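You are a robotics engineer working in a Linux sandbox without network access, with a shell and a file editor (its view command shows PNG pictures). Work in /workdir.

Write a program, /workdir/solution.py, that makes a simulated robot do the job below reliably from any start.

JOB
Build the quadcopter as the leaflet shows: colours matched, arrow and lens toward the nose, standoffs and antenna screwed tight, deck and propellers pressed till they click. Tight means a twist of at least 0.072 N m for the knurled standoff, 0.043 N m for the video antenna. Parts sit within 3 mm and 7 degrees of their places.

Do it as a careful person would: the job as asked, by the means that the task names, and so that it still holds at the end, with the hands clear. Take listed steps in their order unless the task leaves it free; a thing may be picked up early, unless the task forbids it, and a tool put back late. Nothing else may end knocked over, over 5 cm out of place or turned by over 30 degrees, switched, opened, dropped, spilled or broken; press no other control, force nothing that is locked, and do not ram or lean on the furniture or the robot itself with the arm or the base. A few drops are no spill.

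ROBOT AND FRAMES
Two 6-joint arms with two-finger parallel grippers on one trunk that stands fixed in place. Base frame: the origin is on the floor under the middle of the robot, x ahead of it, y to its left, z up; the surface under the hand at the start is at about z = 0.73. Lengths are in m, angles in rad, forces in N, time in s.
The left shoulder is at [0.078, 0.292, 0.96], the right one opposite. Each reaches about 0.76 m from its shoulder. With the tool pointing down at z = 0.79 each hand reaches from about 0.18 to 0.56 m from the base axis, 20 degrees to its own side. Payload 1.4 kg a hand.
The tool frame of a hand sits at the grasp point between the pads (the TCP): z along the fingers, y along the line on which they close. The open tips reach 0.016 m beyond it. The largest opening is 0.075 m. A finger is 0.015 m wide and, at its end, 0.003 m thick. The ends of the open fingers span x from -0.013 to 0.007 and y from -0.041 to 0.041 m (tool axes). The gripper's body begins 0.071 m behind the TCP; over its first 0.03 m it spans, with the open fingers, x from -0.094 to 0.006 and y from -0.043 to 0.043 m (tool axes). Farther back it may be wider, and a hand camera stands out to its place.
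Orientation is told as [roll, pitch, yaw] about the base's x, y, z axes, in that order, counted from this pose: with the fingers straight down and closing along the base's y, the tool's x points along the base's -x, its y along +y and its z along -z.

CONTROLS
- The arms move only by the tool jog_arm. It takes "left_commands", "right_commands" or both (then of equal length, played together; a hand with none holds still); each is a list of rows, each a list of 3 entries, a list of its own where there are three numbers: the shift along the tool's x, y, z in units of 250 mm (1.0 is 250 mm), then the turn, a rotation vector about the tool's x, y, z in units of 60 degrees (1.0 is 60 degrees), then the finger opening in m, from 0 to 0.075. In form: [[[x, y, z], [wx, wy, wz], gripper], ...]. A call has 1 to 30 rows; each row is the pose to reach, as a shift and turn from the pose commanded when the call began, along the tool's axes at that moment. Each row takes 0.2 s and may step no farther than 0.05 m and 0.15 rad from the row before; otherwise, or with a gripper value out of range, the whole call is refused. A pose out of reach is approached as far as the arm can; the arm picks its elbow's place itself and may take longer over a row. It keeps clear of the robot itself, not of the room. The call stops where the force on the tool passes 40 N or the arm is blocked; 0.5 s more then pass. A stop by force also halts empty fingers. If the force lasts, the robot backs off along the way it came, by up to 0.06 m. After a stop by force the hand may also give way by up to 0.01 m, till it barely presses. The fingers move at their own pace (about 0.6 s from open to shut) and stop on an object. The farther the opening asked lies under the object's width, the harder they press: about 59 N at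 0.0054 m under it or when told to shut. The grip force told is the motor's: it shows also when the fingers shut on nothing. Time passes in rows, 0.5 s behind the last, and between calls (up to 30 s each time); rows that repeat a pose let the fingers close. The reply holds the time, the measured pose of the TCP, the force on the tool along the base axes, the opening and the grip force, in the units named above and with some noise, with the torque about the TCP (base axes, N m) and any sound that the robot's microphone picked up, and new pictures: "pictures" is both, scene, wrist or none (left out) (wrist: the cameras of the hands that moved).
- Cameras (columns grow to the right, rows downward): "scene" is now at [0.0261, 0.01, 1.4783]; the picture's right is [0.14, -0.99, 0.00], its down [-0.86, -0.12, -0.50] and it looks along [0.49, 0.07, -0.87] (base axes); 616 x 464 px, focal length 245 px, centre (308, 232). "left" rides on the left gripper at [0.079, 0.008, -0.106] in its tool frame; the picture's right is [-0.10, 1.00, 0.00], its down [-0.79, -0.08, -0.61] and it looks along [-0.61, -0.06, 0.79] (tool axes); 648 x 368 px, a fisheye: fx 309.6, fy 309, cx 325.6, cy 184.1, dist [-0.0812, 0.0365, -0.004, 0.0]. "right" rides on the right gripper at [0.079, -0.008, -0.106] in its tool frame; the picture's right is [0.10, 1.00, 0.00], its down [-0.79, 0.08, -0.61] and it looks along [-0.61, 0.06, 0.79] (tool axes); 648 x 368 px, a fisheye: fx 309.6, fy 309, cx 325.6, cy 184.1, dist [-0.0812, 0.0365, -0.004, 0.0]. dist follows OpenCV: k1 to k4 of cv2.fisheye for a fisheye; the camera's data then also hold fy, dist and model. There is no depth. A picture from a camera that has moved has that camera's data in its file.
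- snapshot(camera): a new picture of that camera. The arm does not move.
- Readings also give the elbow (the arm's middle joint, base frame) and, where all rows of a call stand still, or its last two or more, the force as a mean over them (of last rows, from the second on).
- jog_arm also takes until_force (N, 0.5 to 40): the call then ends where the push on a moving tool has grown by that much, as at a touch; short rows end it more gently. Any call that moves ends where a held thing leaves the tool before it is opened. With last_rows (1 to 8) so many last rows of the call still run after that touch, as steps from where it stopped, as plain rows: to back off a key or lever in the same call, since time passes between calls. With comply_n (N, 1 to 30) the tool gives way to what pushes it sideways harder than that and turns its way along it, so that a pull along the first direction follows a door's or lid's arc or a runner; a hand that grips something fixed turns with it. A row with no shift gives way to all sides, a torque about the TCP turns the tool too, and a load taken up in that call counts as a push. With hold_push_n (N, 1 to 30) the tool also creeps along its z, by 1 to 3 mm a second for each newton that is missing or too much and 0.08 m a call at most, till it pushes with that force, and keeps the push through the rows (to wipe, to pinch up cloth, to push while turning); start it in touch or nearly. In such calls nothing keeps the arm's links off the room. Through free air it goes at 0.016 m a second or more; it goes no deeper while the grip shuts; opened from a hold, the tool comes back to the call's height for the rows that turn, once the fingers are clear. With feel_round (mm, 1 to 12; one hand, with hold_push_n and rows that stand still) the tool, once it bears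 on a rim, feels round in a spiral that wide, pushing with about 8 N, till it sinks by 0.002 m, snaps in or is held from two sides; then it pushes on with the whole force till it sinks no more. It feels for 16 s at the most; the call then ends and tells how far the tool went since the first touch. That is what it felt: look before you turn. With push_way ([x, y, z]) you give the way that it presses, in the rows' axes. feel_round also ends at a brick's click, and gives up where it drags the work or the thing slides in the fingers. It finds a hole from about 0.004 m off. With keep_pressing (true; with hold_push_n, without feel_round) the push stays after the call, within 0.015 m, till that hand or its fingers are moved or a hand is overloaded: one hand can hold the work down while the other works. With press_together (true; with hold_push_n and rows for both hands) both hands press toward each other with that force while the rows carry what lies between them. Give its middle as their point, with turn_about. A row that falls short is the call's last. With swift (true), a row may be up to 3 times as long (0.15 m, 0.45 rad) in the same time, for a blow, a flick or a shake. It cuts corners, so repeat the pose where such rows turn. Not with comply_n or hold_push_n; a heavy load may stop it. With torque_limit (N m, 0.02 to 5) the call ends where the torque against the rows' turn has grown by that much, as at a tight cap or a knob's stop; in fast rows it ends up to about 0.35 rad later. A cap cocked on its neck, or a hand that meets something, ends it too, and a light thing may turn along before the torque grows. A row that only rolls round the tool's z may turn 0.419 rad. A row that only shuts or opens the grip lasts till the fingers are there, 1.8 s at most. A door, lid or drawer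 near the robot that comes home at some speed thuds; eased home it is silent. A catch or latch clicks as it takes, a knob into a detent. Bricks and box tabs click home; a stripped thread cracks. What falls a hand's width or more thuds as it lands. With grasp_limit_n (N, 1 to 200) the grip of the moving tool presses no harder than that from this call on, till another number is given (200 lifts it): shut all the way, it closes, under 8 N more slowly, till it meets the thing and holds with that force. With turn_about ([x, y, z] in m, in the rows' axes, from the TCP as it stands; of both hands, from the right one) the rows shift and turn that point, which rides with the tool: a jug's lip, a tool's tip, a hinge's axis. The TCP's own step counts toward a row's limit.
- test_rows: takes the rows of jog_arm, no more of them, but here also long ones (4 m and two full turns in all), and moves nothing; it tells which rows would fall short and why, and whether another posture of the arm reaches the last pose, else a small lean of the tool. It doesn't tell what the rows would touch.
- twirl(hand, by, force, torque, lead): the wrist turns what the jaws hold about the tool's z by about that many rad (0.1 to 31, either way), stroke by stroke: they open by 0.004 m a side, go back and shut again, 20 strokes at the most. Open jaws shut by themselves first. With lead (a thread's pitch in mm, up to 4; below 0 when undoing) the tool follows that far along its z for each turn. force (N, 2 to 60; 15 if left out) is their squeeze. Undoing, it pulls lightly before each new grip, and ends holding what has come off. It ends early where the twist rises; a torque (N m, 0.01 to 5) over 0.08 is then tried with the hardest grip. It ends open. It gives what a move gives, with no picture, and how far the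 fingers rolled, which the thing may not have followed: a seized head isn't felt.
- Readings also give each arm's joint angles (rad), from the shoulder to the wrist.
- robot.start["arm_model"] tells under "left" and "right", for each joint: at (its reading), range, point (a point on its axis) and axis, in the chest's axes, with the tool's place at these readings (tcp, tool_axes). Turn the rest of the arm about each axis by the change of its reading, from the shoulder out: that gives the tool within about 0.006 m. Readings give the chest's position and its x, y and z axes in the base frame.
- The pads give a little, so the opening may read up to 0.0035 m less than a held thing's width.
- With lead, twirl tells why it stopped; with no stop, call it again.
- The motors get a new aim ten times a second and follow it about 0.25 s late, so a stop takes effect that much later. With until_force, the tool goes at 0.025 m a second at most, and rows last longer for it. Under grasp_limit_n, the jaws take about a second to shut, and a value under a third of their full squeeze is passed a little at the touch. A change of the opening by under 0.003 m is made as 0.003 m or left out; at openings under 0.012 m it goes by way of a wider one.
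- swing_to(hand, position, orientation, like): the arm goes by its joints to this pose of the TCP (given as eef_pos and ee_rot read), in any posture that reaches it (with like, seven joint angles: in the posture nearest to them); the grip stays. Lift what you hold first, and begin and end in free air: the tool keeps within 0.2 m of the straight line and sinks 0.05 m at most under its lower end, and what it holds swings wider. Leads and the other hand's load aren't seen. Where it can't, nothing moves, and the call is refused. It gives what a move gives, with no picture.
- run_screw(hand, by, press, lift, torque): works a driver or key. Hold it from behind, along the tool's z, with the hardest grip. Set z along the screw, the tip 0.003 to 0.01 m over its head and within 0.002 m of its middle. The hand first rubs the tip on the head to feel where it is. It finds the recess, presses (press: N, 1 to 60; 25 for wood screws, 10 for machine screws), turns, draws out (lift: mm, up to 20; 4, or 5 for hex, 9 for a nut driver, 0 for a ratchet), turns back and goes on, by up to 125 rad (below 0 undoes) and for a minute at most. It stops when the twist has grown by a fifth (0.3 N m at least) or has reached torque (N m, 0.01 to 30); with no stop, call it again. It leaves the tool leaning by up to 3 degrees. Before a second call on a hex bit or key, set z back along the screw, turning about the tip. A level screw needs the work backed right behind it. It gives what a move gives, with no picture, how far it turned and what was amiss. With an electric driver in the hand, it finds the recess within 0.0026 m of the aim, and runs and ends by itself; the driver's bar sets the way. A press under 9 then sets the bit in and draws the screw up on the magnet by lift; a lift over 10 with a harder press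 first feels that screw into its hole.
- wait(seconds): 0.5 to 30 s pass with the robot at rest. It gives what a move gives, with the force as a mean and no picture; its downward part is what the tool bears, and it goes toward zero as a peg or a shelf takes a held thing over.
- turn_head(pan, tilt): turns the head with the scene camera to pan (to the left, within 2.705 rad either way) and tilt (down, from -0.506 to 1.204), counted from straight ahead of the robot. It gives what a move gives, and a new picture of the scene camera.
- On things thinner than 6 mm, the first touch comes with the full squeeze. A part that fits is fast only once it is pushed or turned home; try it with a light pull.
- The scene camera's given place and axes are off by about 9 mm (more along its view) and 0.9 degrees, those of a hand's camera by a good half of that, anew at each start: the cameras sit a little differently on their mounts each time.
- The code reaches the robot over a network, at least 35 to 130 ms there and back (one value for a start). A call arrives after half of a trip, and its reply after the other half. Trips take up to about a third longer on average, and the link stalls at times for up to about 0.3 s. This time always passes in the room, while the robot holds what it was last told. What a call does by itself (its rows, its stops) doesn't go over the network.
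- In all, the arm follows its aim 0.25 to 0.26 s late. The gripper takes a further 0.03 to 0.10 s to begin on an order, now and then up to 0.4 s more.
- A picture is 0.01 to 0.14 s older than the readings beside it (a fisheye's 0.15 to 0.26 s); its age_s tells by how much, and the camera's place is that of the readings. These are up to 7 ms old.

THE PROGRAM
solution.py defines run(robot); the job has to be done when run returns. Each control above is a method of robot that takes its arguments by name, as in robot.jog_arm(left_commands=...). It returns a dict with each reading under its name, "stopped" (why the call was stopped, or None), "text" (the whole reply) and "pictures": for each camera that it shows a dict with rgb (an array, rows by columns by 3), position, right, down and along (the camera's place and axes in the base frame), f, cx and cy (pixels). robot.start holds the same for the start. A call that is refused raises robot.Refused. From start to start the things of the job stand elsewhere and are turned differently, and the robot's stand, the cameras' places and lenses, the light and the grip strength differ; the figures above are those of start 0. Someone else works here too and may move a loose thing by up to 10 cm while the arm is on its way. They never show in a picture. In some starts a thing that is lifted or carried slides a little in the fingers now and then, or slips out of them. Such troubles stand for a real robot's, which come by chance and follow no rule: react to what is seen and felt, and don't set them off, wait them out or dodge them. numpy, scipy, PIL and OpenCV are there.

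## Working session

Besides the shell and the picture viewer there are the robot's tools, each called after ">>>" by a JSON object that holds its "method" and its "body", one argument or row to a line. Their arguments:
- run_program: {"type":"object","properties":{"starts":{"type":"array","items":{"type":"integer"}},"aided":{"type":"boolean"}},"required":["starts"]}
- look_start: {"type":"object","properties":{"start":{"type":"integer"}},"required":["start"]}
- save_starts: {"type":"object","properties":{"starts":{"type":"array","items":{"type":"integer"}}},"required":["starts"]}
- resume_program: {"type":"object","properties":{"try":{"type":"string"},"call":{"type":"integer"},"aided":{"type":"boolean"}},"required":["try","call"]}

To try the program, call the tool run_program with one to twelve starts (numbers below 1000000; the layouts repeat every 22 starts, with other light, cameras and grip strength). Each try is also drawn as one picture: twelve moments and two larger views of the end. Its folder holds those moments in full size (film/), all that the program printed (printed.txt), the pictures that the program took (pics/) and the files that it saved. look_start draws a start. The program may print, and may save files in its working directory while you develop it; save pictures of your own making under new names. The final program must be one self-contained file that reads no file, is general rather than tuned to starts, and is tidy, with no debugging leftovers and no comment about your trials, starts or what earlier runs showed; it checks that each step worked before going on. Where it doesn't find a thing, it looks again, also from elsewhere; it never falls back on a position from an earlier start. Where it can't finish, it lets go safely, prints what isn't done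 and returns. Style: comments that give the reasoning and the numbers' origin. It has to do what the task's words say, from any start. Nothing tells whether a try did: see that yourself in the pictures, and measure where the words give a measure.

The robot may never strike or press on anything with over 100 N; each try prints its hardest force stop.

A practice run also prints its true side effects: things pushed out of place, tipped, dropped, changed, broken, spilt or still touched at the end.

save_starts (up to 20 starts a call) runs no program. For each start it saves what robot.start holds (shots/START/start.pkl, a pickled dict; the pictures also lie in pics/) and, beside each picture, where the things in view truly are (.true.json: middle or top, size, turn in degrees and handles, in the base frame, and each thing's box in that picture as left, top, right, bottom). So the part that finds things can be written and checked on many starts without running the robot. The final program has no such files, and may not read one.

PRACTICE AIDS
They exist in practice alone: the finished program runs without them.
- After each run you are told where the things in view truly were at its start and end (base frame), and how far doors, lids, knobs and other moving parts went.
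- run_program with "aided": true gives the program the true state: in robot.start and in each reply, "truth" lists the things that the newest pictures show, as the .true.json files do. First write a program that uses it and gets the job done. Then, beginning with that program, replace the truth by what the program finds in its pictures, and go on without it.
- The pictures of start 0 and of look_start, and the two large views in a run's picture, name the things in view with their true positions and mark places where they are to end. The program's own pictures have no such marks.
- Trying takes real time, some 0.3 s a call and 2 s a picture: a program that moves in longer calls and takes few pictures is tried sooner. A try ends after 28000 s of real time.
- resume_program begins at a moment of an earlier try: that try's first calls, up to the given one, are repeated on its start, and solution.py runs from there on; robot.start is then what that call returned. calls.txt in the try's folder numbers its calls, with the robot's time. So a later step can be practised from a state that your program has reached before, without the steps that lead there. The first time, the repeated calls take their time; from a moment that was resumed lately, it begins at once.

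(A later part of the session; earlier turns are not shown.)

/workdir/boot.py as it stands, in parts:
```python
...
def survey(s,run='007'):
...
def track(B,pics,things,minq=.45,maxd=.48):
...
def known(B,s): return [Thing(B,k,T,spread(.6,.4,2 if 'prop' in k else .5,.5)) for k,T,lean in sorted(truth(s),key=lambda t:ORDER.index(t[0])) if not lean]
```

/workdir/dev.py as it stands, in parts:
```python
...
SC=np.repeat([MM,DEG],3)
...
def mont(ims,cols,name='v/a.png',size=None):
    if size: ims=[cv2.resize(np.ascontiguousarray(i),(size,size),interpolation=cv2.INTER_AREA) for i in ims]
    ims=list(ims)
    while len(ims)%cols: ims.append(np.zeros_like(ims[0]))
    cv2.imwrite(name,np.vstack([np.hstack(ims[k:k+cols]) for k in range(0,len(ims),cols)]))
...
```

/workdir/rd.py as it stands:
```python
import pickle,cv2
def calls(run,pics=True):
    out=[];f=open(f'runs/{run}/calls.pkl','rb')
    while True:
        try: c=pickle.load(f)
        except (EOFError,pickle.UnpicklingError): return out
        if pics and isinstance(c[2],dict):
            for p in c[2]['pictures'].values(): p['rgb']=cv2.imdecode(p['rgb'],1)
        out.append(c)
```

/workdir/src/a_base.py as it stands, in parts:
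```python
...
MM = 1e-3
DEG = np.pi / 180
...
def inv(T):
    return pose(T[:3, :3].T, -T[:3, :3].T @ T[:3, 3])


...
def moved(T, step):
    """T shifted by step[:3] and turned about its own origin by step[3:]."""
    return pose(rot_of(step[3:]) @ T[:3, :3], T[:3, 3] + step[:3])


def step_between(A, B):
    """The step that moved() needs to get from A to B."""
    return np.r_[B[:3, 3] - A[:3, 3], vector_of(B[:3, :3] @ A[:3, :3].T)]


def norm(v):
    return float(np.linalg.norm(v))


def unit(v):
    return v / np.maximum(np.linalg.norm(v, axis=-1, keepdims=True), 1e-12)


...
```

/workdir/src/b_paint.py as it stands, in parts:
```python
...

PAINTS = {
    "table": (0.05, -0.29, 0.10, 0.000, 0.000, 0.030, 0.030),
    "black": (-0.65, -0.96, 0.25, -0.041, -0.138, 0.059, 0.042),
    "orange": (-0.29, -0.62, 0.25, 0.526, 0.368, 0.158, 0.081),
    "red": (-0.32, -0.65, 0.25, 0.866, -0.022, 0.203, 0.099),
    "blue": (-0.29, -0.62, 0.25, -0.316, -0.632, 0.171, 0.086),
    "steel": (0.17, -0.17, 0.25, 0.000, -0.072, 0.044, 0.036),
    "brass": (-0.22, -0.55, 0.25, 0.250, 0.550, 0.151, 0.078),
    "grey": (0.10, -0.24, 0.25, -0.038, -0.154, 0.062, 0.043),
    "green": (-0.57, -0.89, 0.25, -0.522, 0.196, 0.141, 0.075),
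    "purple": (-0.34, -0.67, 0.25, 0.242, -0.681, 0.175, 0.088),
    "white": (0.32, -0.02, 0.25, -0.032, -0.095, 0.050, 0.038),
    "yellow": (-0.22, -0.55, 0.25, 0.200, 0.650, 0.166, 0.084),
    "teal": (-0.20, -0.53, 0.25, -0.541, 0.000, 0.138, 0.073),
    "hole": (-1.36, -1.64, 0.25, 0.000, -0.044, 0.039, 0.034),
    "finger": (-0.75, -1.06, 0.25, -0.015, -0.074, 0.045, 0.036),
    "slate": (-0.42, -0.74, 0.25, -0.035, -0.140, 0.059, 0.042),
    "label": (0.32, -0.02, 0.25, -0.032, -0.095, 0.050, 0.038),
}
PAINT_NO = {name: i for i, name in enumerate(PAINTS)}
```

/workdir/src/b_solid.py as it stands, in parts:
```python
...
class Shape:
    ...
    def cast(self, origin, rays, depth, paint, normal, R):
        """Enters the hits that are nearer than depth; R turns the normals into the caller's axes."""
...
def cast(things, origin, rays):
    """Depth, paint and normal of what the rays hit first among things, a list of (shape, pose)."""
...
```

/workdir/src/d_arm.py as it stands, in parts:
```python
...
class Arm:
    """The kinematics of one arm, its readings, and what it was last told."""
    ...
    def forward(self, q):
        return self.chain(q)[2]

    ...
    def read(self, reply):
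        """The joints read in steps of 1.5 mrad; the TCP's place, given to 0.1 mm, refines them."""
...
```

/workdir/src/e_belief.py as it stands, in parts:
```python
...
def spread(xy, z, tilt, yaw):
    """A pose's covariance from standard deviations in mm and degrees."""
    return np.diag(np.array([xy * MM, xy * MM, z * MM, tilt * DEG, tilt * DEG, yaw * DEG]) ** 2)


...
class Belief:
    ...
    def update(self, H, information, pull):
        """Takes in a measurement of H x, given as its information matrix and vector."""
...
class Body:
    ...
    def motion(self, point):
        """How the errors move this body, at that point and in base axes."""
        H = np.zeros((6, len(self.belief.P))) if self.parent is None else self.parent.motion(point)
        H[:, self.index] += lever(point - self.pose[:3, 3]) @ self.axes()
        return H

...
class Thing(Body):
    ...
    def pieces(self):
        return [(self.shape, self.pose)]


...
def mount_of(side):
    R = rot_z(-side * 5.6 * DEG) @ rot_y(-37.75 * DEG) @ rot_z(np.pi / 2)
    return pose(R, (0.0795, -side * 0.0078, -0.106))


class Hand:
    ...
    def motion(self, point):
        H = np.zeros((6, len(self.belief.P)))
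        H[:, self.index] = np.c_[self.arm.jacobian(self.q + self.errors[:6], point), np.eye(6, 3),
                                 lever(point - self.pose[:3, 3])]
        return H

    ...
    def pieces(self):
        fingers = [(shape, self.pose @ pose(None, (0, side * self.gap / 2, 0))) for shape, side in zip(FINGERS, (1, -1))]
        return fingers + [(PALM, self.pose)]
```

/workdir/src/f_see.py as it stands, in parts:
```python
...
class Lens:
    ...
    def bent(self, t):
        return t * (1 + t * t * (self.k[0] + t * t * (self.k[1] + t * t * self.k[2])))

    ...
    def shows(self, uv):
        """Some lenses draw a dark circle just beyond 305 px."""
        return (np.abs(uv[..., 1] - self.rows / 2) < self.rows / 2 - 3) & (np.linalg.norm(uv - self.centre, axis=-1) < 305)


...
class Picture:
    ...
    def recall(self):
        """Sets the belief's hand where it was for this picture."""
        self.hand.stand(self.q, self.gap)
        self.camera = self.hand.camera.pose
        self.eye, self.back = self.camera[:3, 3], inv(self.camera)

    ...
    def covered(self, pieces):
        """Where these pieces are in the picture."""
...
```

View /workdir/start0/pics/000_scene.png

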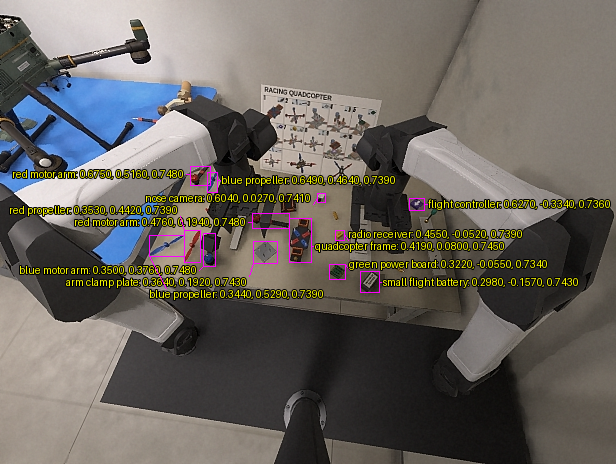

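```bash
cd /workdir && ls runs runs/007_start0 runs/007_start0/* | head -100; ls v pics; cat shots/0/pics/000_scene.true.json | head -80
```

```text
runs/007_start0/calls.pkl
runs/007_start0/calls.txt
runs/007_start0/film.png
runs/007_start0/log.pkl
runs/007_start0/printed.txt
runs/007_start0/solution.py

runs:
002_start1
003_start0
004_start7
005_start12
005_start34
005_start56
006_start7
007_start0
007_start1
007_start10
007_start11
007_start2
007_start3
007_start4
007_start5
007_start6
007_start7
007_start8
007_start9

runs/007_start0:
calls.pkl
calls.txt
film
film.png
log.pkl
pics
printed.txt
solution.py

runs/007_start0/film:
00_0s.png
01_6s.png
02_6s.png
03_11s.png
04_13s.png
05_18s.png
06_18s.png
07_23s.png
08_28s.png
09_34s.png
10_34s.png
11_34s.png

runs/007_start0/pics:
000_left.json
000_left.png
000_right.json
000_right.png
000_scene.json
000_scene.png
001_left.json
001_left.png
001_right.json
001_right.png
002_left.json
002_left.png
002_right.json
002_right.png
003_left.json
003_left.png
003_right.json
003_right.png
004_left.json
004_left.png
004_right.json
004_right.png
006_left.json
006_left.png
006_right.json
006_right.png
007_left.json
007_left.png
007_right.json
007_right.png
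008_left.json
008_left.png
008_right.json
008_right.png
009_left.json
009_left.png
009_right.json
009_right.png
011_scene.json
011_scene.png
pics:

v:
a.png
arm.pkl
b.png
battery.pkl
cam.pkl
deck.pkl
fc.pkl
fing.pkl
frame.pkl
frame2.pkl
green.pkl
left.png
obs.pkl
plate.pkl
prop.pkl
right.png
rx.pkl
sc0.png
sc12.png
sc16.png
sc4.png
sc8.png
{"time_s": 0.0, "things": [{"name": "quadcopter frame", "centre": [0.419, 0.08, 0.745], "size": [0.064, 0.166, 0.031], "yaw": -93.0, "tilt": 0, "foot_top_z": [0.73, 0.761], "box": [289, 218, 311, 262]}, {"name": "red motor arm", "centre": [0.675, 0.516, 0.748], "size": [0.131, 0.029, 0.048], "yaw": 172.0, "tilt": 8, "foot_top_z": [0.715, 0.781], "box": [190, 166, 210, 185]}, {"name": "blue motor arm", "centre": [0.35, 0.376, 0.748], "size": [0.131, 0.029, 0.048], "yaw": -159.0, "tilt": 8, "foot_top_z": [0.715, 0.781], "box": [203, 233, 215, 266]}, {"name": "red motor arm", "centre": [0.476, 0.194, 0.748], "size": [0.131, 0.029, 0.048], "yaw": 89.0, "tilt": 8, "foot_top_z": [0.715, 0.781], "box": [252, 213, 289, 228]}, {"name": "blue motor arm", "centre": [0.64, 0.386, 0.748], "size": [0.131, 0.029, 0.048], "yaw": 4.0, "tilt": 8, "foot_top_z": [0.715, 0.781]}, {"name": "arm clamp plate", "centre": [0.364, 0.192, 0.743], "size": [0.058, 0.058, 0.026], "yaw": 51.0, "tilt": 0, "foot_top_z": [0.73, 0.755], "box": [253, 241, 277, 263]}, {"name": "green power board", "centre": [0.322, -0.055, 0.734], "size": [0.036, 0.036, 0.009], "yaw": -119.0, "tilt": 0, "foot_top_z": [0.73, 0.739], "box": [329, 264, 345, 279]}, {"name": "flight controller", "centre": [0.627, -0.334, 0.736], "size": [0.036, 0.036, 0.012], "yaw": 48.0, "tilt": 0, "foot_top_z": [0.73, 0.742], "box": [409, 198, 424, 210]}, {"name": "nose camera", "centre": [0.604, 0.027, 0.741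], "size": [0.022, 0.033, 0.023], "yaw": 72.0, "tilt": 0, "foot_top_z": [0.73, 0.753], "box": [317, 193, 325, 202]}, {"name": "radio receiver", "centre": [0.455, -0.052, 0.739], "size": [0.026, 0.016, 0.019], "yaw": 136.0, "tilt": 0, "foot_top_z": [0.73, 0.749], "box": [335, 230, 344, 240]}, {"name": "small flight battery", "centre": [0.298, -0.157, 0.743], "size": [0.03, 0.06, 0.027], "yaw": 56.0, "tilt": 0, "foot_top_z": [0.73, 0.757], "box": [360, 271, 379, 292]}, {"name": "red propeller", "centre": [0.353, 0.442, 0.739], "size": [0.124, 0.016, 0.018], "yaw": -4.0, "tilt": 0, "foot_top_z": [0.73, 0.748], "box": [184, 230, 200, 262]}, {"name": "blue propeller", "centre": [0.344, 0.529, 0.739], "size": [0.124, 0.016, 0.018], "yaw": -45.0, "tilt": 0, "foot_top_z": [0.73, 0.748], "box": [149, 235, 184, 256]}, {"name": "red propeller", "centre": [0.476, 0.395, 0.739], "size": [0.124, 0.016, 0.018], "yaw": -121.0, "tilt": 0, "foot_top_z": [0.73, 0.748]}, {"name": "blue propeller", "centre": [0.649, 0.464, 0.739], "size": [0.124, 0.016, 0.018], "yaw": 177.0, "tilt": 0, "foot_top_z": [0.73, 0.748], "box": [207, 172, 217, 192]}, {"name": "knurled standoff", "centre": [0.659, -0.233, 0.736], "size": [0.012, 0.012, 0.036], "yaw": -136.0, "tilt": 90, "foot_top_z": [0.728, 0.743]}]}
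```

```bash
cd /workdir && cat > t2.py <<'E'
exec(open('dev.py').read())
import sys
C=calls('007_start'+sys.argv[1])
ims=[]
for k in (1,3,5,7):
    for n in('left','right'): ims.append(C[k][2]['pictures'][n]['rgb'][::-1,::-1,::-1])
mont(ims,2)
E
python3 t2.py 0
```

```text
(no output)
```

View /workdir/v/a.png

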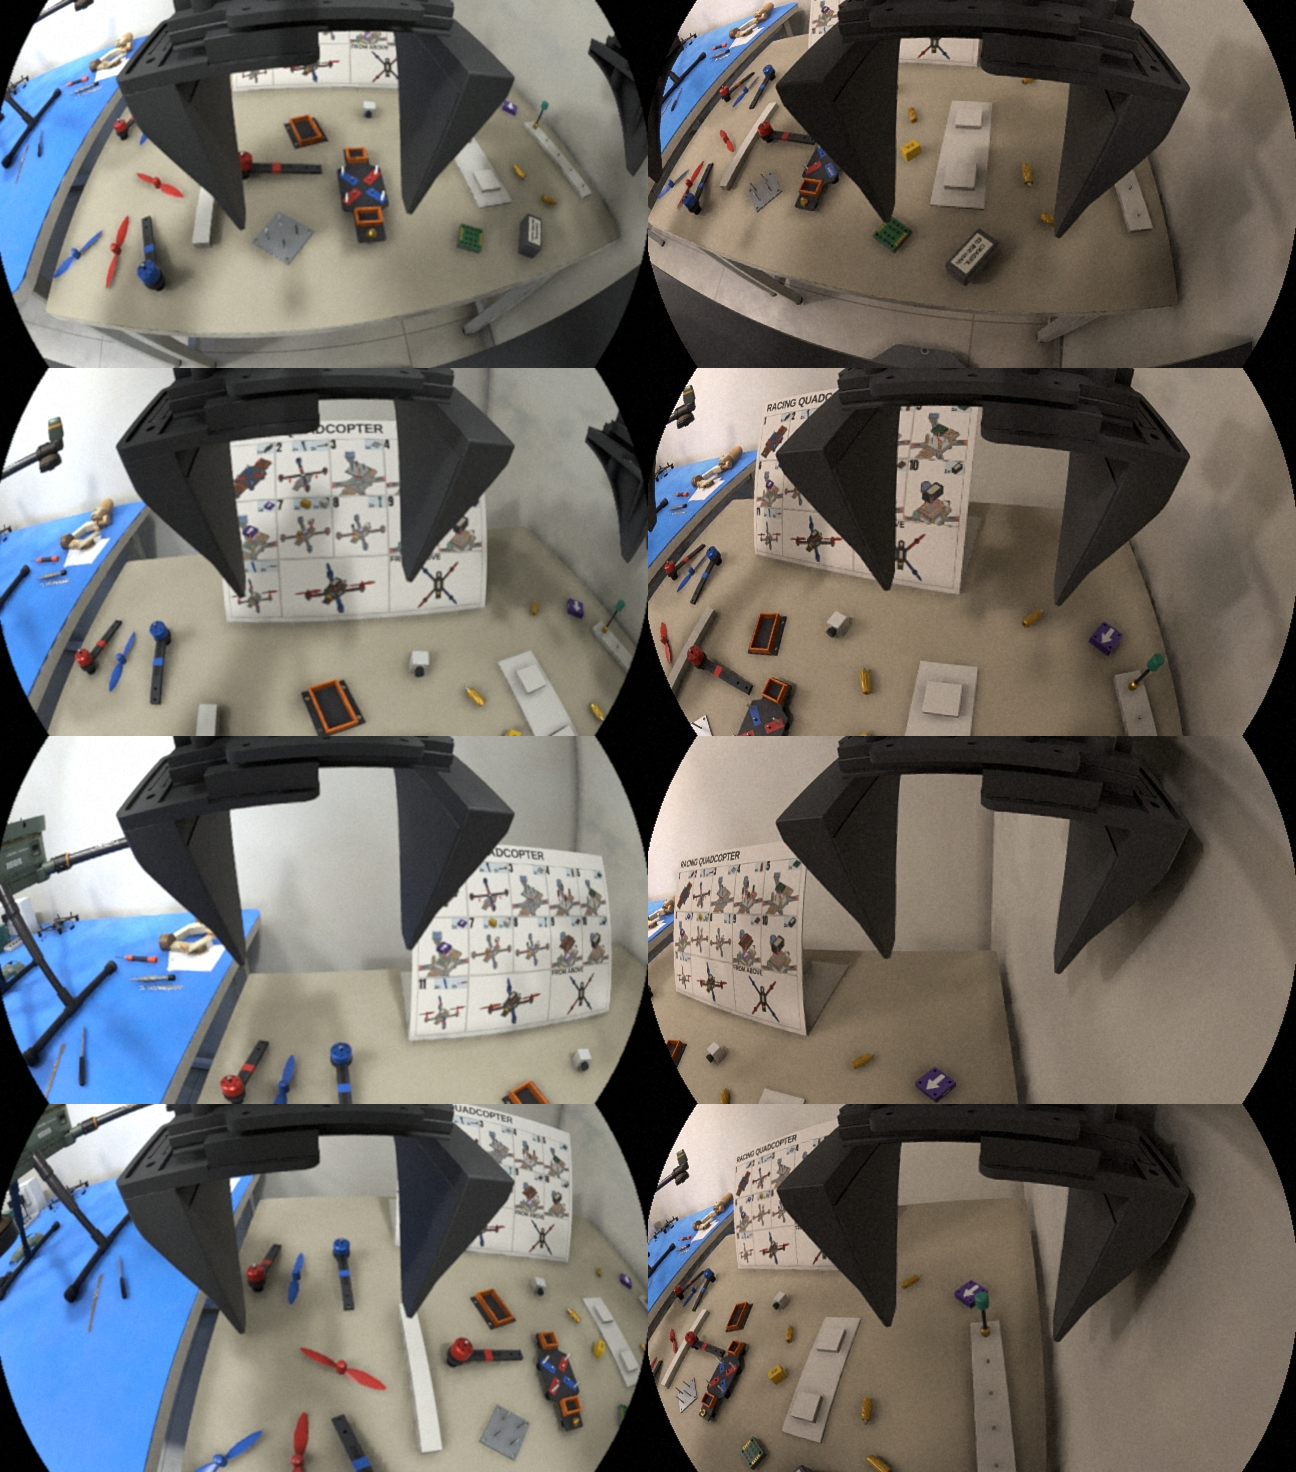

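```bash
cd /workdir && cat > t2.py <<'E'
exec(open('boot.py').read())
import cProfile,pstats
pr=cProfile.Profile();pr.enable()
B,H,pics=survey(4)
pr.disable();pstats.Stats(pr).sort_stats('tottime').print_stats(8)
E
time python3 t2.py | tail -18; echo $OMP_NUM_THREADS; nproc; python3 -c "import cv2,numpy,scipy;print(cv2.__version__,numpy.__version__,scipy.__version__,cv2.getNumThreads())"
```

```text
         54050 function calls (53880 primitive calls) in 2.986 seconds

   Ordered by: internal time
   List reduced from 302 to 8 due to restriction <8>

   ncalls  tottime  percall  cumtime  percall filename:lineno(function)
       16    0.721    0.045    1.997    0.125 /workdir/src/f_see.py:81(develop)
       32    0.604    0.019    0.797    0.025 /workdir/src/f_see.py:99(density)
       96    0.205    0.002    0.205    0.002 {GaussianBlur}
       20    0.174    0.009    0.174    0.009 {imdecode}
     1296    0.072    0.000    0.072    0.000 {method 'reduce' of 'numpy.ufunc' objects}
       74    0.052    0.001    0.084    0.001 /workdir/src/b_solid.py:75(cast)



2
4.12.0 2.3.5 1.16.1 2
real	0m4.845s
user	0m2.660s
sys	0m1.592s
```

```bash
cd /workdir && cat > py <<'E'
#!/bin/bash
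export MALLOC_TRIM_THRESHOLD_=2000000000 MALLOC_MMAP_THRESHOLD_=1000000000 MALLOC_TOP_PAD_=100000000 OMP_NUM_THREADS=1 OPENBLAS_NUM_THREADS=1
exec python3 "$@"
E
chmod +x py
cat >> boot.py <<'E'
def rays_at(lens,uv):
    flat=(uv-lens.centre)/lens.f;a=np.linspace(0,1.5,200);off=np.interp(np.linalg.norm(flat,axis=-1),lens.bent(a),a)[...,None]
    return np.concatenate([unit(flat)*np.sin(off),np.cos(off)],axis=-1)
def pixels(p,pieces,others):
    m=p.covered(pieces);v,u=np.nonzero(cv2.dilate(m,np.ones((5,5),np.uint8)));r=rays_at(p.lens,np.c_[u,v].astype(float))@p.camera[:3,:3].T
    d,pa,n=cast(pieces,p.eye,r);d2=cast(others,p.eye,r)[0];pa=np.where(d<d2,pa,0)
    lab=np.zeros(m.shape,np.uint8);lab[v,u]=pa;k=np.ones((3,3),np.uint8)
    ok=(cv2.erode(lab,k)==cv2.dilate(lab,k))[v,u]&(pa>0)&p.lens.shows(np.c_[u,v])
    return np.c_[pa,n[:,2],p.level[v,u],p.hue[v,u]][ok]
E
cat > learn.py <<'E'
exec(open('boot.py').read())
out=[]
for s in map(int,sys.argv[2:]):
    B,H,pics=survey(s);things=known(B,s);R=track(B,pics,things)
    for t,p,f,x in R:
        if f.support>.42:
            p.recall();a=pixels(p,[(t.shape,f.pose)],p.hand.pieces())
            out.append((s,p.hand.name,t.kind,a))
    for p in pics[:4]:
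        p.recall();out.append((s,p.hand.name,'hand',pixels(p,p.hand.pieces()[:2],[])[::20]))
    print(s,len(R),np.mean([f.support for t,p,f,x in R]),flush=True)
pickle.dump(out,open(f'v/px{sys.argv[1]}.pkl','wb'))
E
time (./py learn.py 0 0 1 2 3 4 5 & ./py learn.py 1 6 7 8 9 10 11; wait)
cat > learn2.py <<'E'
exec(open('dev.py').read())
O=pickle.load(open('v/px0.pkl','rb'))+pickle.load(open('v/px1.pkl','rb'))
rng=np.random.default_rng(0)
for name,k in PAINT_NO.items():
  for kind in [None]+sorted({o[2] for o in O}):
    A=[o[3][o[3][:,0]==k] for o in O if kind in(None,o[2])];A=[a[rng.integers(len(a),size=int(np.sqrt(len(a))*3))] for a in A if len(a)>2]
    if len(A)<5: continue
    A=np.vstack(A);top=A[A[:,1]>.7];side=A[A[:,1]<.3];rs=lambda x:1.48*np.median(np.abs(x-np.median(x))) if len(x) else 0
    h=np.median(A[:,3:],0);u=unit(h);
    print('%-7s %-18s n%6d top %5.2f (%.2f) side %5.2f (%.2f) hue %6.3f %6.3f along %.3f across %.3f'%(name,kind,len(A),np.median(top[:,2]) if len(top) else 0,rs(top[:,2]),np.median(side[:,2]) if len(side) else 0,rs(side[:,2]),*h,rs(A[:,3:]@u),rs(A[:,3:]@[-u[1],u[0]])))
E
./py learn2.py
```

```text
0 57 0.5900499902621326
6 57 0.6714900940361731
1 52 0.6297044061913643
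7 56 0.6510006424290979
2 48 0.5872719130565659
8 52 0.6798159823915779
3 58 0.6591308805043897
9 50 0.5784114942782412
4 50 0.6062431932342265
10 54 0.6285285469670641
5 53 0.422591211410361
11 48 0.5933454720353665
black   None               n 19521 top -0.85 (0.17) side -0.95 (0.26) hue -0.024 -0.092 along 0.037 across 0.011
black   battery            n  2341 top -0.50 (0.16) side -0.86 (0.24) hue -0.023 -0.062 along 0.041 across 0.010
black   blue arm           n  5429 top -0.85 (0.14) side -1.06 (0.19) hue -0.030 -0.099 along 0.026 across 0.007
black   frame              n  5799 top -0.83 (0.18) side -0.94 (0.19) hue -0.013 -0.101 along 0.046 across 0.029
black   red arm            n  5952 top -0.87 (0.17) side -1.04 (0.18) hue -0.023 -0.087 along 0.032 across 0.010
orange  None               n  2167 top -0.41 (0.26) side -0.69 (0.34) hue  0.435  0.237 along 0.137 across 0.030
orange  frame              n  2167 top -0.41 (0.25) side -0.69 (0.35) hue  0.436  0.238 along 0.136 across 0.031
red     None               n 11085 top -0.49 (0.18) side -0.80 (0.25) hue  0.719 -0.005 along 0.132 across 0.021
red     frame              n  1333 top -0.46 (0.12) side  0.00 (0.00) hue  0.633 -0.032 along 0.176 across 0.033
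red     red arm            n  5008 top -0.59 (0.22) side -0.79 (0.23) hue  0.756  0.002 along 0.102 across 0.023
red     red propeller      n  4744 top -0.45 (0.15) side -0.77 (0.29) hue  0.688 -0.005 along 0.162 across 0.016
blue    None               n 10647 top -0.34 (0.17) side -0.67 (0.24) hue -0.234 -0.621 along 0.099 across 0.017
blue    blue arm           n  4582 top -0.43 (0.19) side -0.65 (0.24) hue -0.245 -0.626 along 0.077 across 0.015
blue    blue propeller     n  4707 top -0.31 (0.13) side -0.69 (0.25) hue -0.227 -0.625 along 0.117 across 0.017
blue    frame              n  1358 top -0.30 (0.13) side  0.00 (0.00) hue -0.207 -0.581 along 0.128 across 0.015
steel   None               n   587 top -0.14 (0.18) side -0.26 (0.43) hue -0.000 -0.078 along 0.082 across 0.173
steel   blue arm           n   129 top -0.07 (0.08) side -0.37 (0.41) hue -0.091 -0.281 along 0.088 across 0.007
steel   frame              n   297 top -0.35 (0.46) side -0.02 (0.35) hue  0.004 -0.088 along 0.051 across 0.112
steel   red arm            n   161 top -0.25 (0.17) side -0.75 (0.49) hue  0.299 -0.029 along 0.157 across 0.041
brass   None               n   787 top -0.51 (0.28) side -0.45 (0.36) hue  0.137  0.300 along 0.099 across 0.021
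brass   frame              n   787 top -0.50 (0.27) side -0.45 (0.39) hue  0.136  0.301 along 0.093 across 0.019
grey    None               n  2670 top -0.10 (0.08) side -0.25 (0.10) hue -0.049 -0.114 along 0.013 across 0.005
grey    clamp plate        n  2670 top -0.10 (0.08) side -0.33 (0.09) hue -0.048 -0.113 along 0.014 across 0.005
green   None               n   876 top -0.63 (0.18) side  0.00 (0.00) hue -0.335  0.182 along 0.093 across 0.035
green   power board        n   876 top -0.64 (0.18) side  0.00 (0.00) hue -0.335  0.184 along 0.087 across 0.035
purple  None               n  1873 top -0.28 (0.16) side -0.48 (0.40) hue  0.093 -0.502 along 0.215 across 0.012
purple  flight controller  n  1873 top -0.27 (0.17) side -0.52 (0.38) hue  0.089 -0.489 along 0.222 across 0.012
white   None               n  2198 top  0.38 (0.06) side -0.18 (0.33) hue -0.037 -0.083 along 0.022 across 0.006
white   nose camera        n  2198 top  0.38 (0.06) side -0.15 (0.34) hue -0.037 -0.083 along 0.022 across 0.006
yellow  None               n  1630 top -0.10 (0.14) side -0.30 (0.23) hue  0.152  0.562 along 0.087 across 0.010
yellow  receiver           n  1630 top -0.09 (0.12) side -0.30 (0.23) hue  0.150  0.555 along 0.094 across 0.010
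hole    None               n  1237 top -1.02 (0.19) side -1.48 (0.51) hue -0.009 -0.029 along 0.053 across 0.013
hole    blue arm           n   159 top  0.00 (0.00) side -1.61 (0.36) hue -0.001  0.004 along 0.032 across 0.029
hole    frame              n   107 top  0.00 (0.00) side -1.45 (0.82) hue  0.024  0.001 along 0.037 across 0.040
hole    nose camera        n   804 top -1.03 (0.18) side -1.09 (0.32) hue -0.016 -0.045 along 0.036 across 0.012
hole    red arm            n   167 top -0.55 (0.05) side -1.71 (0.50) hue  0.010  0.021 along 0.041 across 0.013
finger  None               n  5324 top -0.95 (0.30) side -0.95 (0.26) hue -0.025 -0.070 along 0.035 across 0.010
finger  hand               n  5324 top -0.92 (0.27) side -0.96 (0.27) hue -0.025 -0.071 along 0.035 across 0.010
slate   None               n   101 top  0.00 (0.00) side -0.66 (0.18) hue -0.043  0.012 along 0.028 across 0.049
slate   power board        n   101 top  0.00 (0.00) side -0.64 (0.22) hue -0.051  0.012 along 0.031 across 0.047
label   None               n  2865 top  0.30 (0.22) side  0.00 (0.00) hue -0.026 -0.055 along 0.017 across 0.008
label   battery            n  2142 top  0.29 (0.19) side  0.00 (0.00) hue -0.026 -0.051 along 0.011 across 0.006
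label   flight controller  n   723 top  0.33 (0.31) side  0.00 (0.00) hue -0.012 -0.170 along 0.080 across 0.038
real	0m50.683s
user	1m1.018s
sys	0m14.294s
```

```bash
cd /workdir && python3 - <<'E'
s=open('src/b_paint.py').read()
a=s.index('PAINTS = {');b=s.index('PAINT_NO')
s=s[:a]+'''PAINTS = {
    "table": (0.05, -0.25, 0.10, 0.000, 0.000, 0.020, 0.020),
    "black": (-0.78, -1.00, 0.22, -0.024, -0.090, 0.045, 0.030),
    "orange": (-0.41, -0.69, 0.28, 0.440, 0.240, 0.140, 0.040),
    "red": (-0.47, -0.80, 0.22, 0.660, -0.005, 0.180, 0.035),
    "blue": (-0.33, -0.67, 0.20, -0.220, -0.590, 0.140, 0.030),
    "steel": (-0.05, -0.30, 0.35, -0.020, -0.090, 0.070, 0.090),
    "brass": (-0.30, -0.55, 0.28, 0.140, 0.330, 0.110, 0.030),
    "grey": (-0.10, -0.30, 0.10, -0.047, -0.110, 0.022, 0.014),
    "green": (-0.60, -0.70, 0.20, -0.290, 0.185, 0.110, 0.060),
    "purple": (-0.28, -0.50, 0.22, 0.090, -0.500, 0.170, 0.025),
    "white": (0.36, -0.18, 0.14, -0.036, -0.080, 0.024, 0.014),
    "yellow": (-0.10, -0.35, 0.18, 0.150, 0.550, 0.100, 0.020),
    "teal": (-0.35, -0.60, 0.22, -0.400, 0.000, 0.130, 0.040),
    "hole": (-1.00, -1.50, 0.30, -0.010, -0.030, 0.050, 0.035),
    "finger": (-0.85, -1.05, 0.28, -0.025, -0.070, 0.040, 0.020),
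    "slate": (-0.45, -0.68, 0.22, -0.045, -0.010, 0.060, 0.060),
    "label": (0.34, 0.00, 0.22, -0.024, -0.080, 0.060, 0.035),
}
'''+s[b:]
open('src/b_paint.py','w').write(s)
E
cat > t2.py <<'E'
exec(open('boot.py').read())
s=5
B,H,pics=survey(s);print([(round(p.ff.support,2),round(p.ff.paints,2)) for p in pics[:8]])
things=known(B,s);R=track(B,pics,things)
for h in H.values(): print(h.errors[:6]/DEG,h.errors[6:9]/MM,step_between(mount_of(h.arm.side),h.camera.local)/SC)
for t in things: print(t.kind,' '.join('%s%.2f/%.2f'%(p.hand.name[0],f.support,f.paints) for a,p,f,x in R if a is t))
mont([p.rgb[::-1,::-1,::-1] for p in pics[:4]],2)
E
./py t2.py
```

```text
[(0.8, 0.93), (0.61, 0.87), (0.68, 0.86), (0.52, 0.84), (0.52, 0.79), (0.43, 0.81), (0.55, 0.81), (0.41, 0.82)]
[ 0.83 -1.96  3.59 -5.54  1.19 -2.77] [-8.12 -1.49  8.96] [-0.2   0.72 -3.53  0.61 -0.3   0.11]
[ 0.18  1.54  0.79  2.97  0.94 -0.92] [1.61 0.44 2.37] [ 6.32 -5.58 -3.78 -0.09 -0.02 -0.25]
flight controller r0.69/0.74 r0.19/0.39 r0.21/0.43
power board r0.14/0.41 r0.29/0.51
receiver r0.58/0.93 r0.04/0.34 r0.09/0.39 l0.59/0.95 r0.19/0.50
battery r0.29/0.43 r0.31/0.48
frame r0.09/0.25 r0.09/0.30 l0.54/0.78
red propeller l0.90/0.97 l0.82/0.94
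red propeller r0.83/0.92 l0.87/0.94 r0.02/0.36 r0.02/0.37
blue propeller l0.53/0.83 l0.78/0.94 l0.57/0.89 l0.67/0.88
blue propeller l0.77/0.91 l0.61/0.81
red arm l0.53/0.80 r0.15/0.39 l0.60/0.80 r0.13/0.44
red arm l0.60/0.93 l0.50/0.75 l0.56/0.78
blue arm l0.60/0.82 l0.54/0.81 r0.62/0.77 l0.55/0.79 l0.54/0.78
blue arm l0.59/0.87 r0.55/0.79 l0.59/0.82 r0.08/0.20 r0.04/0.27
nose camera r0.07/0.28 r0.10/0.28 r0.07/0.22 r0.53/0.90
clamp plate l0.50/0.86 r0.64/0.89 r0.23/0.51 l0.52/0.88
```

View /workdir/v/a.png

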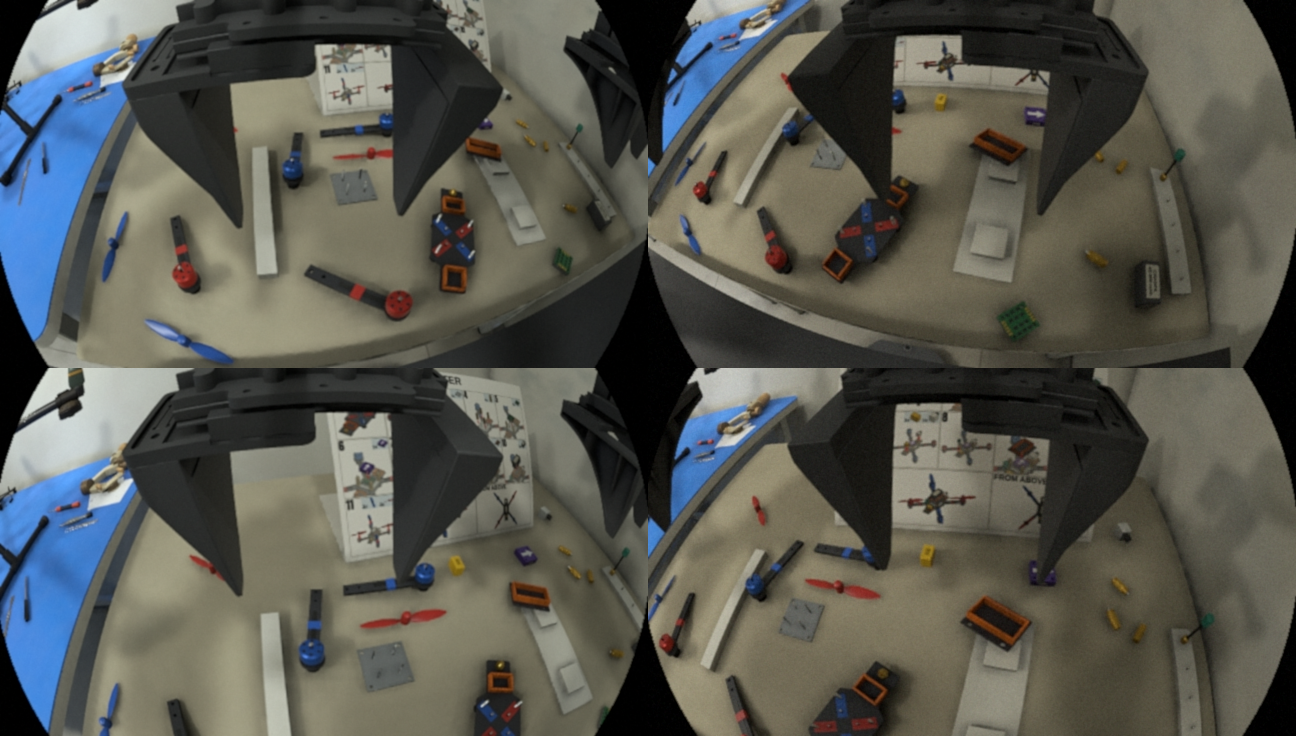

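```bash
cd /workdir && cat > t2.py <<'E'
exec(open('boot.py').read())
s=5
B,H,pics=survey(s);things=known(B,s)
h=H['right'];P0=B.P.copy();e0=h.errors.copy();c0=h.camera.local.copy();l0=[t.local.copy() for t in things]
ims=[]
for p in pics[1::2]:
    B.P=P0.copy();h.errors=e0.copy();h.camera.local=c0.copy()
    for t,l in zip(things,l0): t.local=l.copy()
    p.recall();T0=p.camera.copy();B.P[h.index,h.index]*=3
    R=track(B,[p],things);p.recall()
    print(p.q,step_between(T0,p.camera)/SC,' '.join('%s%.2f'%(t.kind[:3],f.support) for t,_,f,x in R))
E
./py t2.py; cat runs/007_start5/printed.txt | head; head -12 runs/007_start5/calls.txt | cut -c1-200
```

```text
[ 0.57 -0.04  1.92  1.25  1.57  0.57] [ 4.21 -0.72  0.97 -2.99  1.55  0.97] pow0.44 bat0.67 fra0.55 red0.48
[0.39 0.43 1.32 1.31 1.61 0.39] [ 4.49 -1.31  2.38 -2.24  2.25  1.23] fli0.58 rec0.64 fra0.63 red0.92 red0.61 blu0.60 cla0.58
[0.3  0.84 0.59 1.44 1.64 0.29] [-2.24  0.01 -3.11 -3.19  5.11  0.93] fli0.69 rec0.59 red0.83 blu0.62 blu0.56 nos0.52 cla0.63
[0.17 0.68 0.79 1.24 1.65 0.16] [ 1.04  1.09  2.79 -1.87  2.36  0.71] rec0.74 red0.91 blu0.57 nos0.60
[-0.19  0.64  0.9   1.17  1.55 -0.04] [-4.49 -1.68 -2.61  0.04  2.57  0.81] rec0.71 nos0.57
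[-0.22  0.61  0.99  1.3   1.56 -0.08] [-2.5   7.07 -0.09 -0.31  2.56  0.55] fli0.69 nos0.53
[-0.3   0.29  1.51  1.26  1.56 -0.16] [-5.09  5.84  8.79  0.43  3.02 -0.18] fli0.58
[-0.4  -0.09  1.98  1.25  1.57 -0.26] [1.03 5.78 5.9  0.46 2.41 1.02] pow0.48 bat0.64
1 2.1 s jog_arm
2 3.9 s jog_arm
3 5.4 s jog_arm
4 6.8 s jog_arm
5 8.5 s jog_arm
6 9.8 s jog_arm
7 11.4 s jog_arm
8 12.9 s jog_arm
9 14.1 s turn_head
10 16.7 s jog_arm
11 17.5 s jog_arm
12 18.4 s jog_arm
```

```bash
cd /workdir && cat > t2.py <<'E'
exec(open('boot.py').read())
out={}
for s in map(int,sys.argv[2:]):
  B,H,pics=survey(s);things=known(B,s);C=calls(f'007_start{s}',False)
  P0=B.P.copy();l0=[t.local.copy() for t in things];st={h:(h.errors.copy(),h.camera.local.copy()) for h in H.values()}
  for k,p in enumerate(pics):
    h=p.hand
    B.P=P0.copy()
    for g in st: g.errors=st[g][0].copy();g.camera.local=st[g][1].copy()
    for t,l in zip(things,l0): t.local=l.copy()
    p.recall();T0=p.camera.copy();B.P[h.index,h.index]*=3
    R=track(B,[p],things);p.recall();Hm=h.camera.motion(p.eye)
    out[s,k]=(h.name,p.q,p.camera.copy(),Hm@B.P@Hm.T,st[h][1],[f.support for t,_,f,x in R],C[1+k//2][2]['pictures'][h.name]['age_s'])
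pickle.dump(out,open(f'v/cam{sys.argv[1]}.pkl','wb'))
E
time (./py t2.py 0 0 1 2 3 4 5 & ./py t2.py 1 6 7 8 9 10 11; wait)
cat > t3.py <<'E'
exec(open('dev.py').read())
O=pickle.load(open('v/cam0.pkl','rb'));O.update(pickle.load(open('v/cam1.pkl','rb')))
st=calls('007_start0',False)[0][2]
for s in range(12):
  for j,n in enumerate(('left','right')):
    a=Arm(n,st);D=[O[s,k] for k in range(j,16,2)];x=np.zeros(12);sd=np.r_[np.full(6,2*DEG),np.full(3,3*MM),np.full(3,.5*DEG)]
    def res(x): return np.array([step_between(a.forward(d[1]+x[:6])@moved(d[4],x[6:]),d[2]) for d in D])
    from scipy.optimize import least_squares
    W=[np.linalg.cholesky(np.linalg.inv(d[3]+spread(.7,.7,.2,.2))).T for d in D]
    x=least_squares(lambda x:np.r_[np.concatenate([w@r for w,r in zip(W,res(x))]),x/sd],x,loss='soft_l1',x_scale=sd).x
    r=res(x)/SC
    print(s,n[0],(x[:6]/DEG).round(1),'pitch',r[:,4].round(1),'roll',r[:,3].round(1),'age %.2f'%D[0][6])
E
./py t3.py
```

```text
0 l [ 0.3 -0.8  0.5 -2.   1.2 -0.4] pitch [ 0.2 -0.  -0.5  0.4  0.6 -0.1 -0.4  0.3] roll [ 0.1  0.   0.1  0.1  0.   0.1 -0.1 -0.3] age 0.20
0 r [-0.9  1.2 -0.2  3.4 -2.6 -0.5] pitch [ 0.  -0.  -0.1 -0.   0.4 -0.  -0.5 -0.4] roll [-0.  -0.3  0.4  0.   0.2  0.1 -0.6 -0.2] age 0.22
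1 l [0.4 1.  0.1 3.7 0.9 2.1] pitch [-0.3 -0.2  2.  -3.2 -3.4 -0.4  0.4  0.2] roll [ 0.  -0.2  0.6 -0.9  0.6 -0.2  0.1  0.1] age 0.18
1 r [-0.2  0.  -0.1  0.7 -1.6 -0.9] pitch [-0.2 -0.1  0.1 -0.2  0.2  0.2 -0.3 -0.3] roll [ 0.1 -0.4 -0.3 -0.3  0.6  0.1  0.   0.2] age 0.21
2 l [ 0.3  1.   0.1  3.1  1.  -0.5] pitch [-0.1 -0.2  1.7 -0.3  0.2 -0.1 -0.4 -0.2] roll [-0.2  0.   0.4  0.1  0.4 -0.   0.4  0.6] age 0.22
2 r [ 0.8  0.7  0.4  3.1  1.8 -1.7] pitch [ 0.  -0.1 -2.6 -3.  -3.7  0.3 -0.   0.4] roll [-0.5  0.2  3.3  3.1  1.7  0.7 -0.1 -0.1] age 0.20
3 l [-0.3  0.2  1.4 -1.3 -1.4  0.1] pitch [-0.5 -0.2  0.2  0.4  0.1  0.3 -0.2 -0.5] roll [ 0.2 -0.1 -0.   0.3  0.3  0.2 -0.1 -0.2] age 0.20
3 r [ 0.9 -0.2  0.1  0.   3.7 -0.2] pitch [-0.  -0.4 -0.1  0.1  0.3 -0.1 -1.1 -1.4] roll [-0.   0.1 -0.   0.   0.2  0.5  2.9  2.8] age 0.20
4 l [-0.9  0.6 -0.2  1.5 -3.2  0. ] pitch [-0.2 -0.  -0.1 -0.   0.1  0.1 -0.5 -0.5] roll [ 0.5 -0.1 -0.2  0.3 -0.  -0.  -0.   0.1] age 0.23
4 r [ 0.5  0.4 -0.8  1.   0.5 -2.7] pitch [-0.1 -0.1 -0.4  0.5  0.6 -0.9 -0.6  0.8] roll [ 0.1  0.2  0.1 -0.5 -0.9  0.5  0.4 -0.4] age 0.25
5 l [ 0.6 -0.8  0.3 -2.9  1.4 -2.8] pitch [-0.1  0.  -1.3  1.4  1.2  0.7  0.3 -0.6] roll [ 0.5  0.3 -0.4  0.2 -0.6 -0.4 -0.2 -0. ] age 0.23
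5 r [-0.1  1.1 -0.1  3.5  0.9 -0.9] pitch [-0.1  0.1  2.7 -0.3 -0.4 -0.4  0.1 -0.4] roll [-0.1  0.2 -1.  -0.   0.5 -0.1  0.  -0.4] age 0.19
6 l [-0.   1.  -0.3  2.9  0.2 -1.2] pitch [-0.7  0.1  0.1 -0.3 -0.4 -0.3  0.2 -0.4] roll [ 0.1  0.1 -0.4 -0.4 -0.1 -0.3  0.3 -0.1] age 0.19
6 r [-0.2  0.3  0.   1.  -0.4  0.6] pitch [-0.1 -0.1  0.4 -0.   0.2  0.6 -0.  -0.8] roll [ 0.  -0.1 -0.1  0.1  0.2  0.2 -0.2  0.8] age 0.20
7 l [0.2 0.5 0.6 3.4 1.4 1.8] pitch [-0.2 -0.3  1.5 -3.  -0.5 -0.1  0.1 -0.2] roll [-0.3  0.   0.7 -1.2 -0.5 -0.   0.   0.2] age 0.23
7 r [-0.  -0.4 -0.1 -0.3  0.3 -0.9] pitch [-0.8 -0.3 -0.1  0.1  1.1  0.6 -0.3  0.4] roll [ 0.1  0.  -0.   0.1 -0.4 -0.2  0.   0.9] age 0.21
8 l [-0.1  0.  -0.5  0.2 -0.7 -0.7] pitch [-0.3 -0.1  0.2  0.3  0.8 -0.1 -0.1 -0.2] roll [ 0.3 -0.   0.1  0.2  0.2  0.  -0.1 -0.4] age 0.26
8 r [ 0.4  0.5  0.1  2.2  2.1 -3.6] pitch [-0.4 -0.2  0.3 -0.  -0.  -0.1 -0.4 -2.5] roll [ 0.2  0.  -0.1 -0.5 -0.1 -0.5  1.7  0.7] age 0.19
9 l [-0.4  0.8  0.1  2.4 -1.2 -0.8] pitch [-0.7 -0.1  0.6  0.2 -0.1  0.  -0.1 -0.4] roll [ 0.2 -0.1  0.1  0.   0.3 -0.2  0.1  0.1] age 0.22
9 r [ 0.1  1.  -0.3  3.5 -0.1 -2. ] pitch [-0.6 -0.   1.9 -0.2  0.2  0.4 -2.4 -0.4] roll [ 0.8 -0.1 -0.6 -0.4  0.5  0.9 -0.9 -1.1] age 0.21
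10 l [ 0.5  0.2 -0.   0.5  2.2  1.8] pitch [-0.2 -0.1 -0.3  0.2 -0.1 -0.2 -0.4  0.4] roll [ 0.2  0.1  0.2 -0.1 -0.1 -0.1 -0.2 -0.4] age 0.21
10 r [-0.   0.2 -0.6  0.3 -0.1 -2.1] pitch [ 0.1 -0.7 -0.3  0.4  0.8  0.3 -0.1 -0.5] roll [ 0.7 -0.  -0.1  0.9 -0.5  0.2  0.3 -0.3] age 0.20
11 l [-0.3  0.3  1.7 -1.1 -0.8  2. ] pitch [-0.1  0.  -1.1 -0.5 -0.3 -0.5  0.  -0.2] roll [ 0.1 -0.1  0.5  0.2  0.3 -0.3  0.   0. ] age 0.25
11 r [ 0.1 -0.1  2.1  3.3  0.7 -3.4] pitch [ 0.1  0.4 -2.9 -3.3 -3.6 -3.5 -3.3  0.3] roll [-0.2 -0.1  3.7  3.2  1.6  0.8  0.  -0.1] age 0.23
real	0m38.516s
user	0m52.180s
sys	0m8.587s
```

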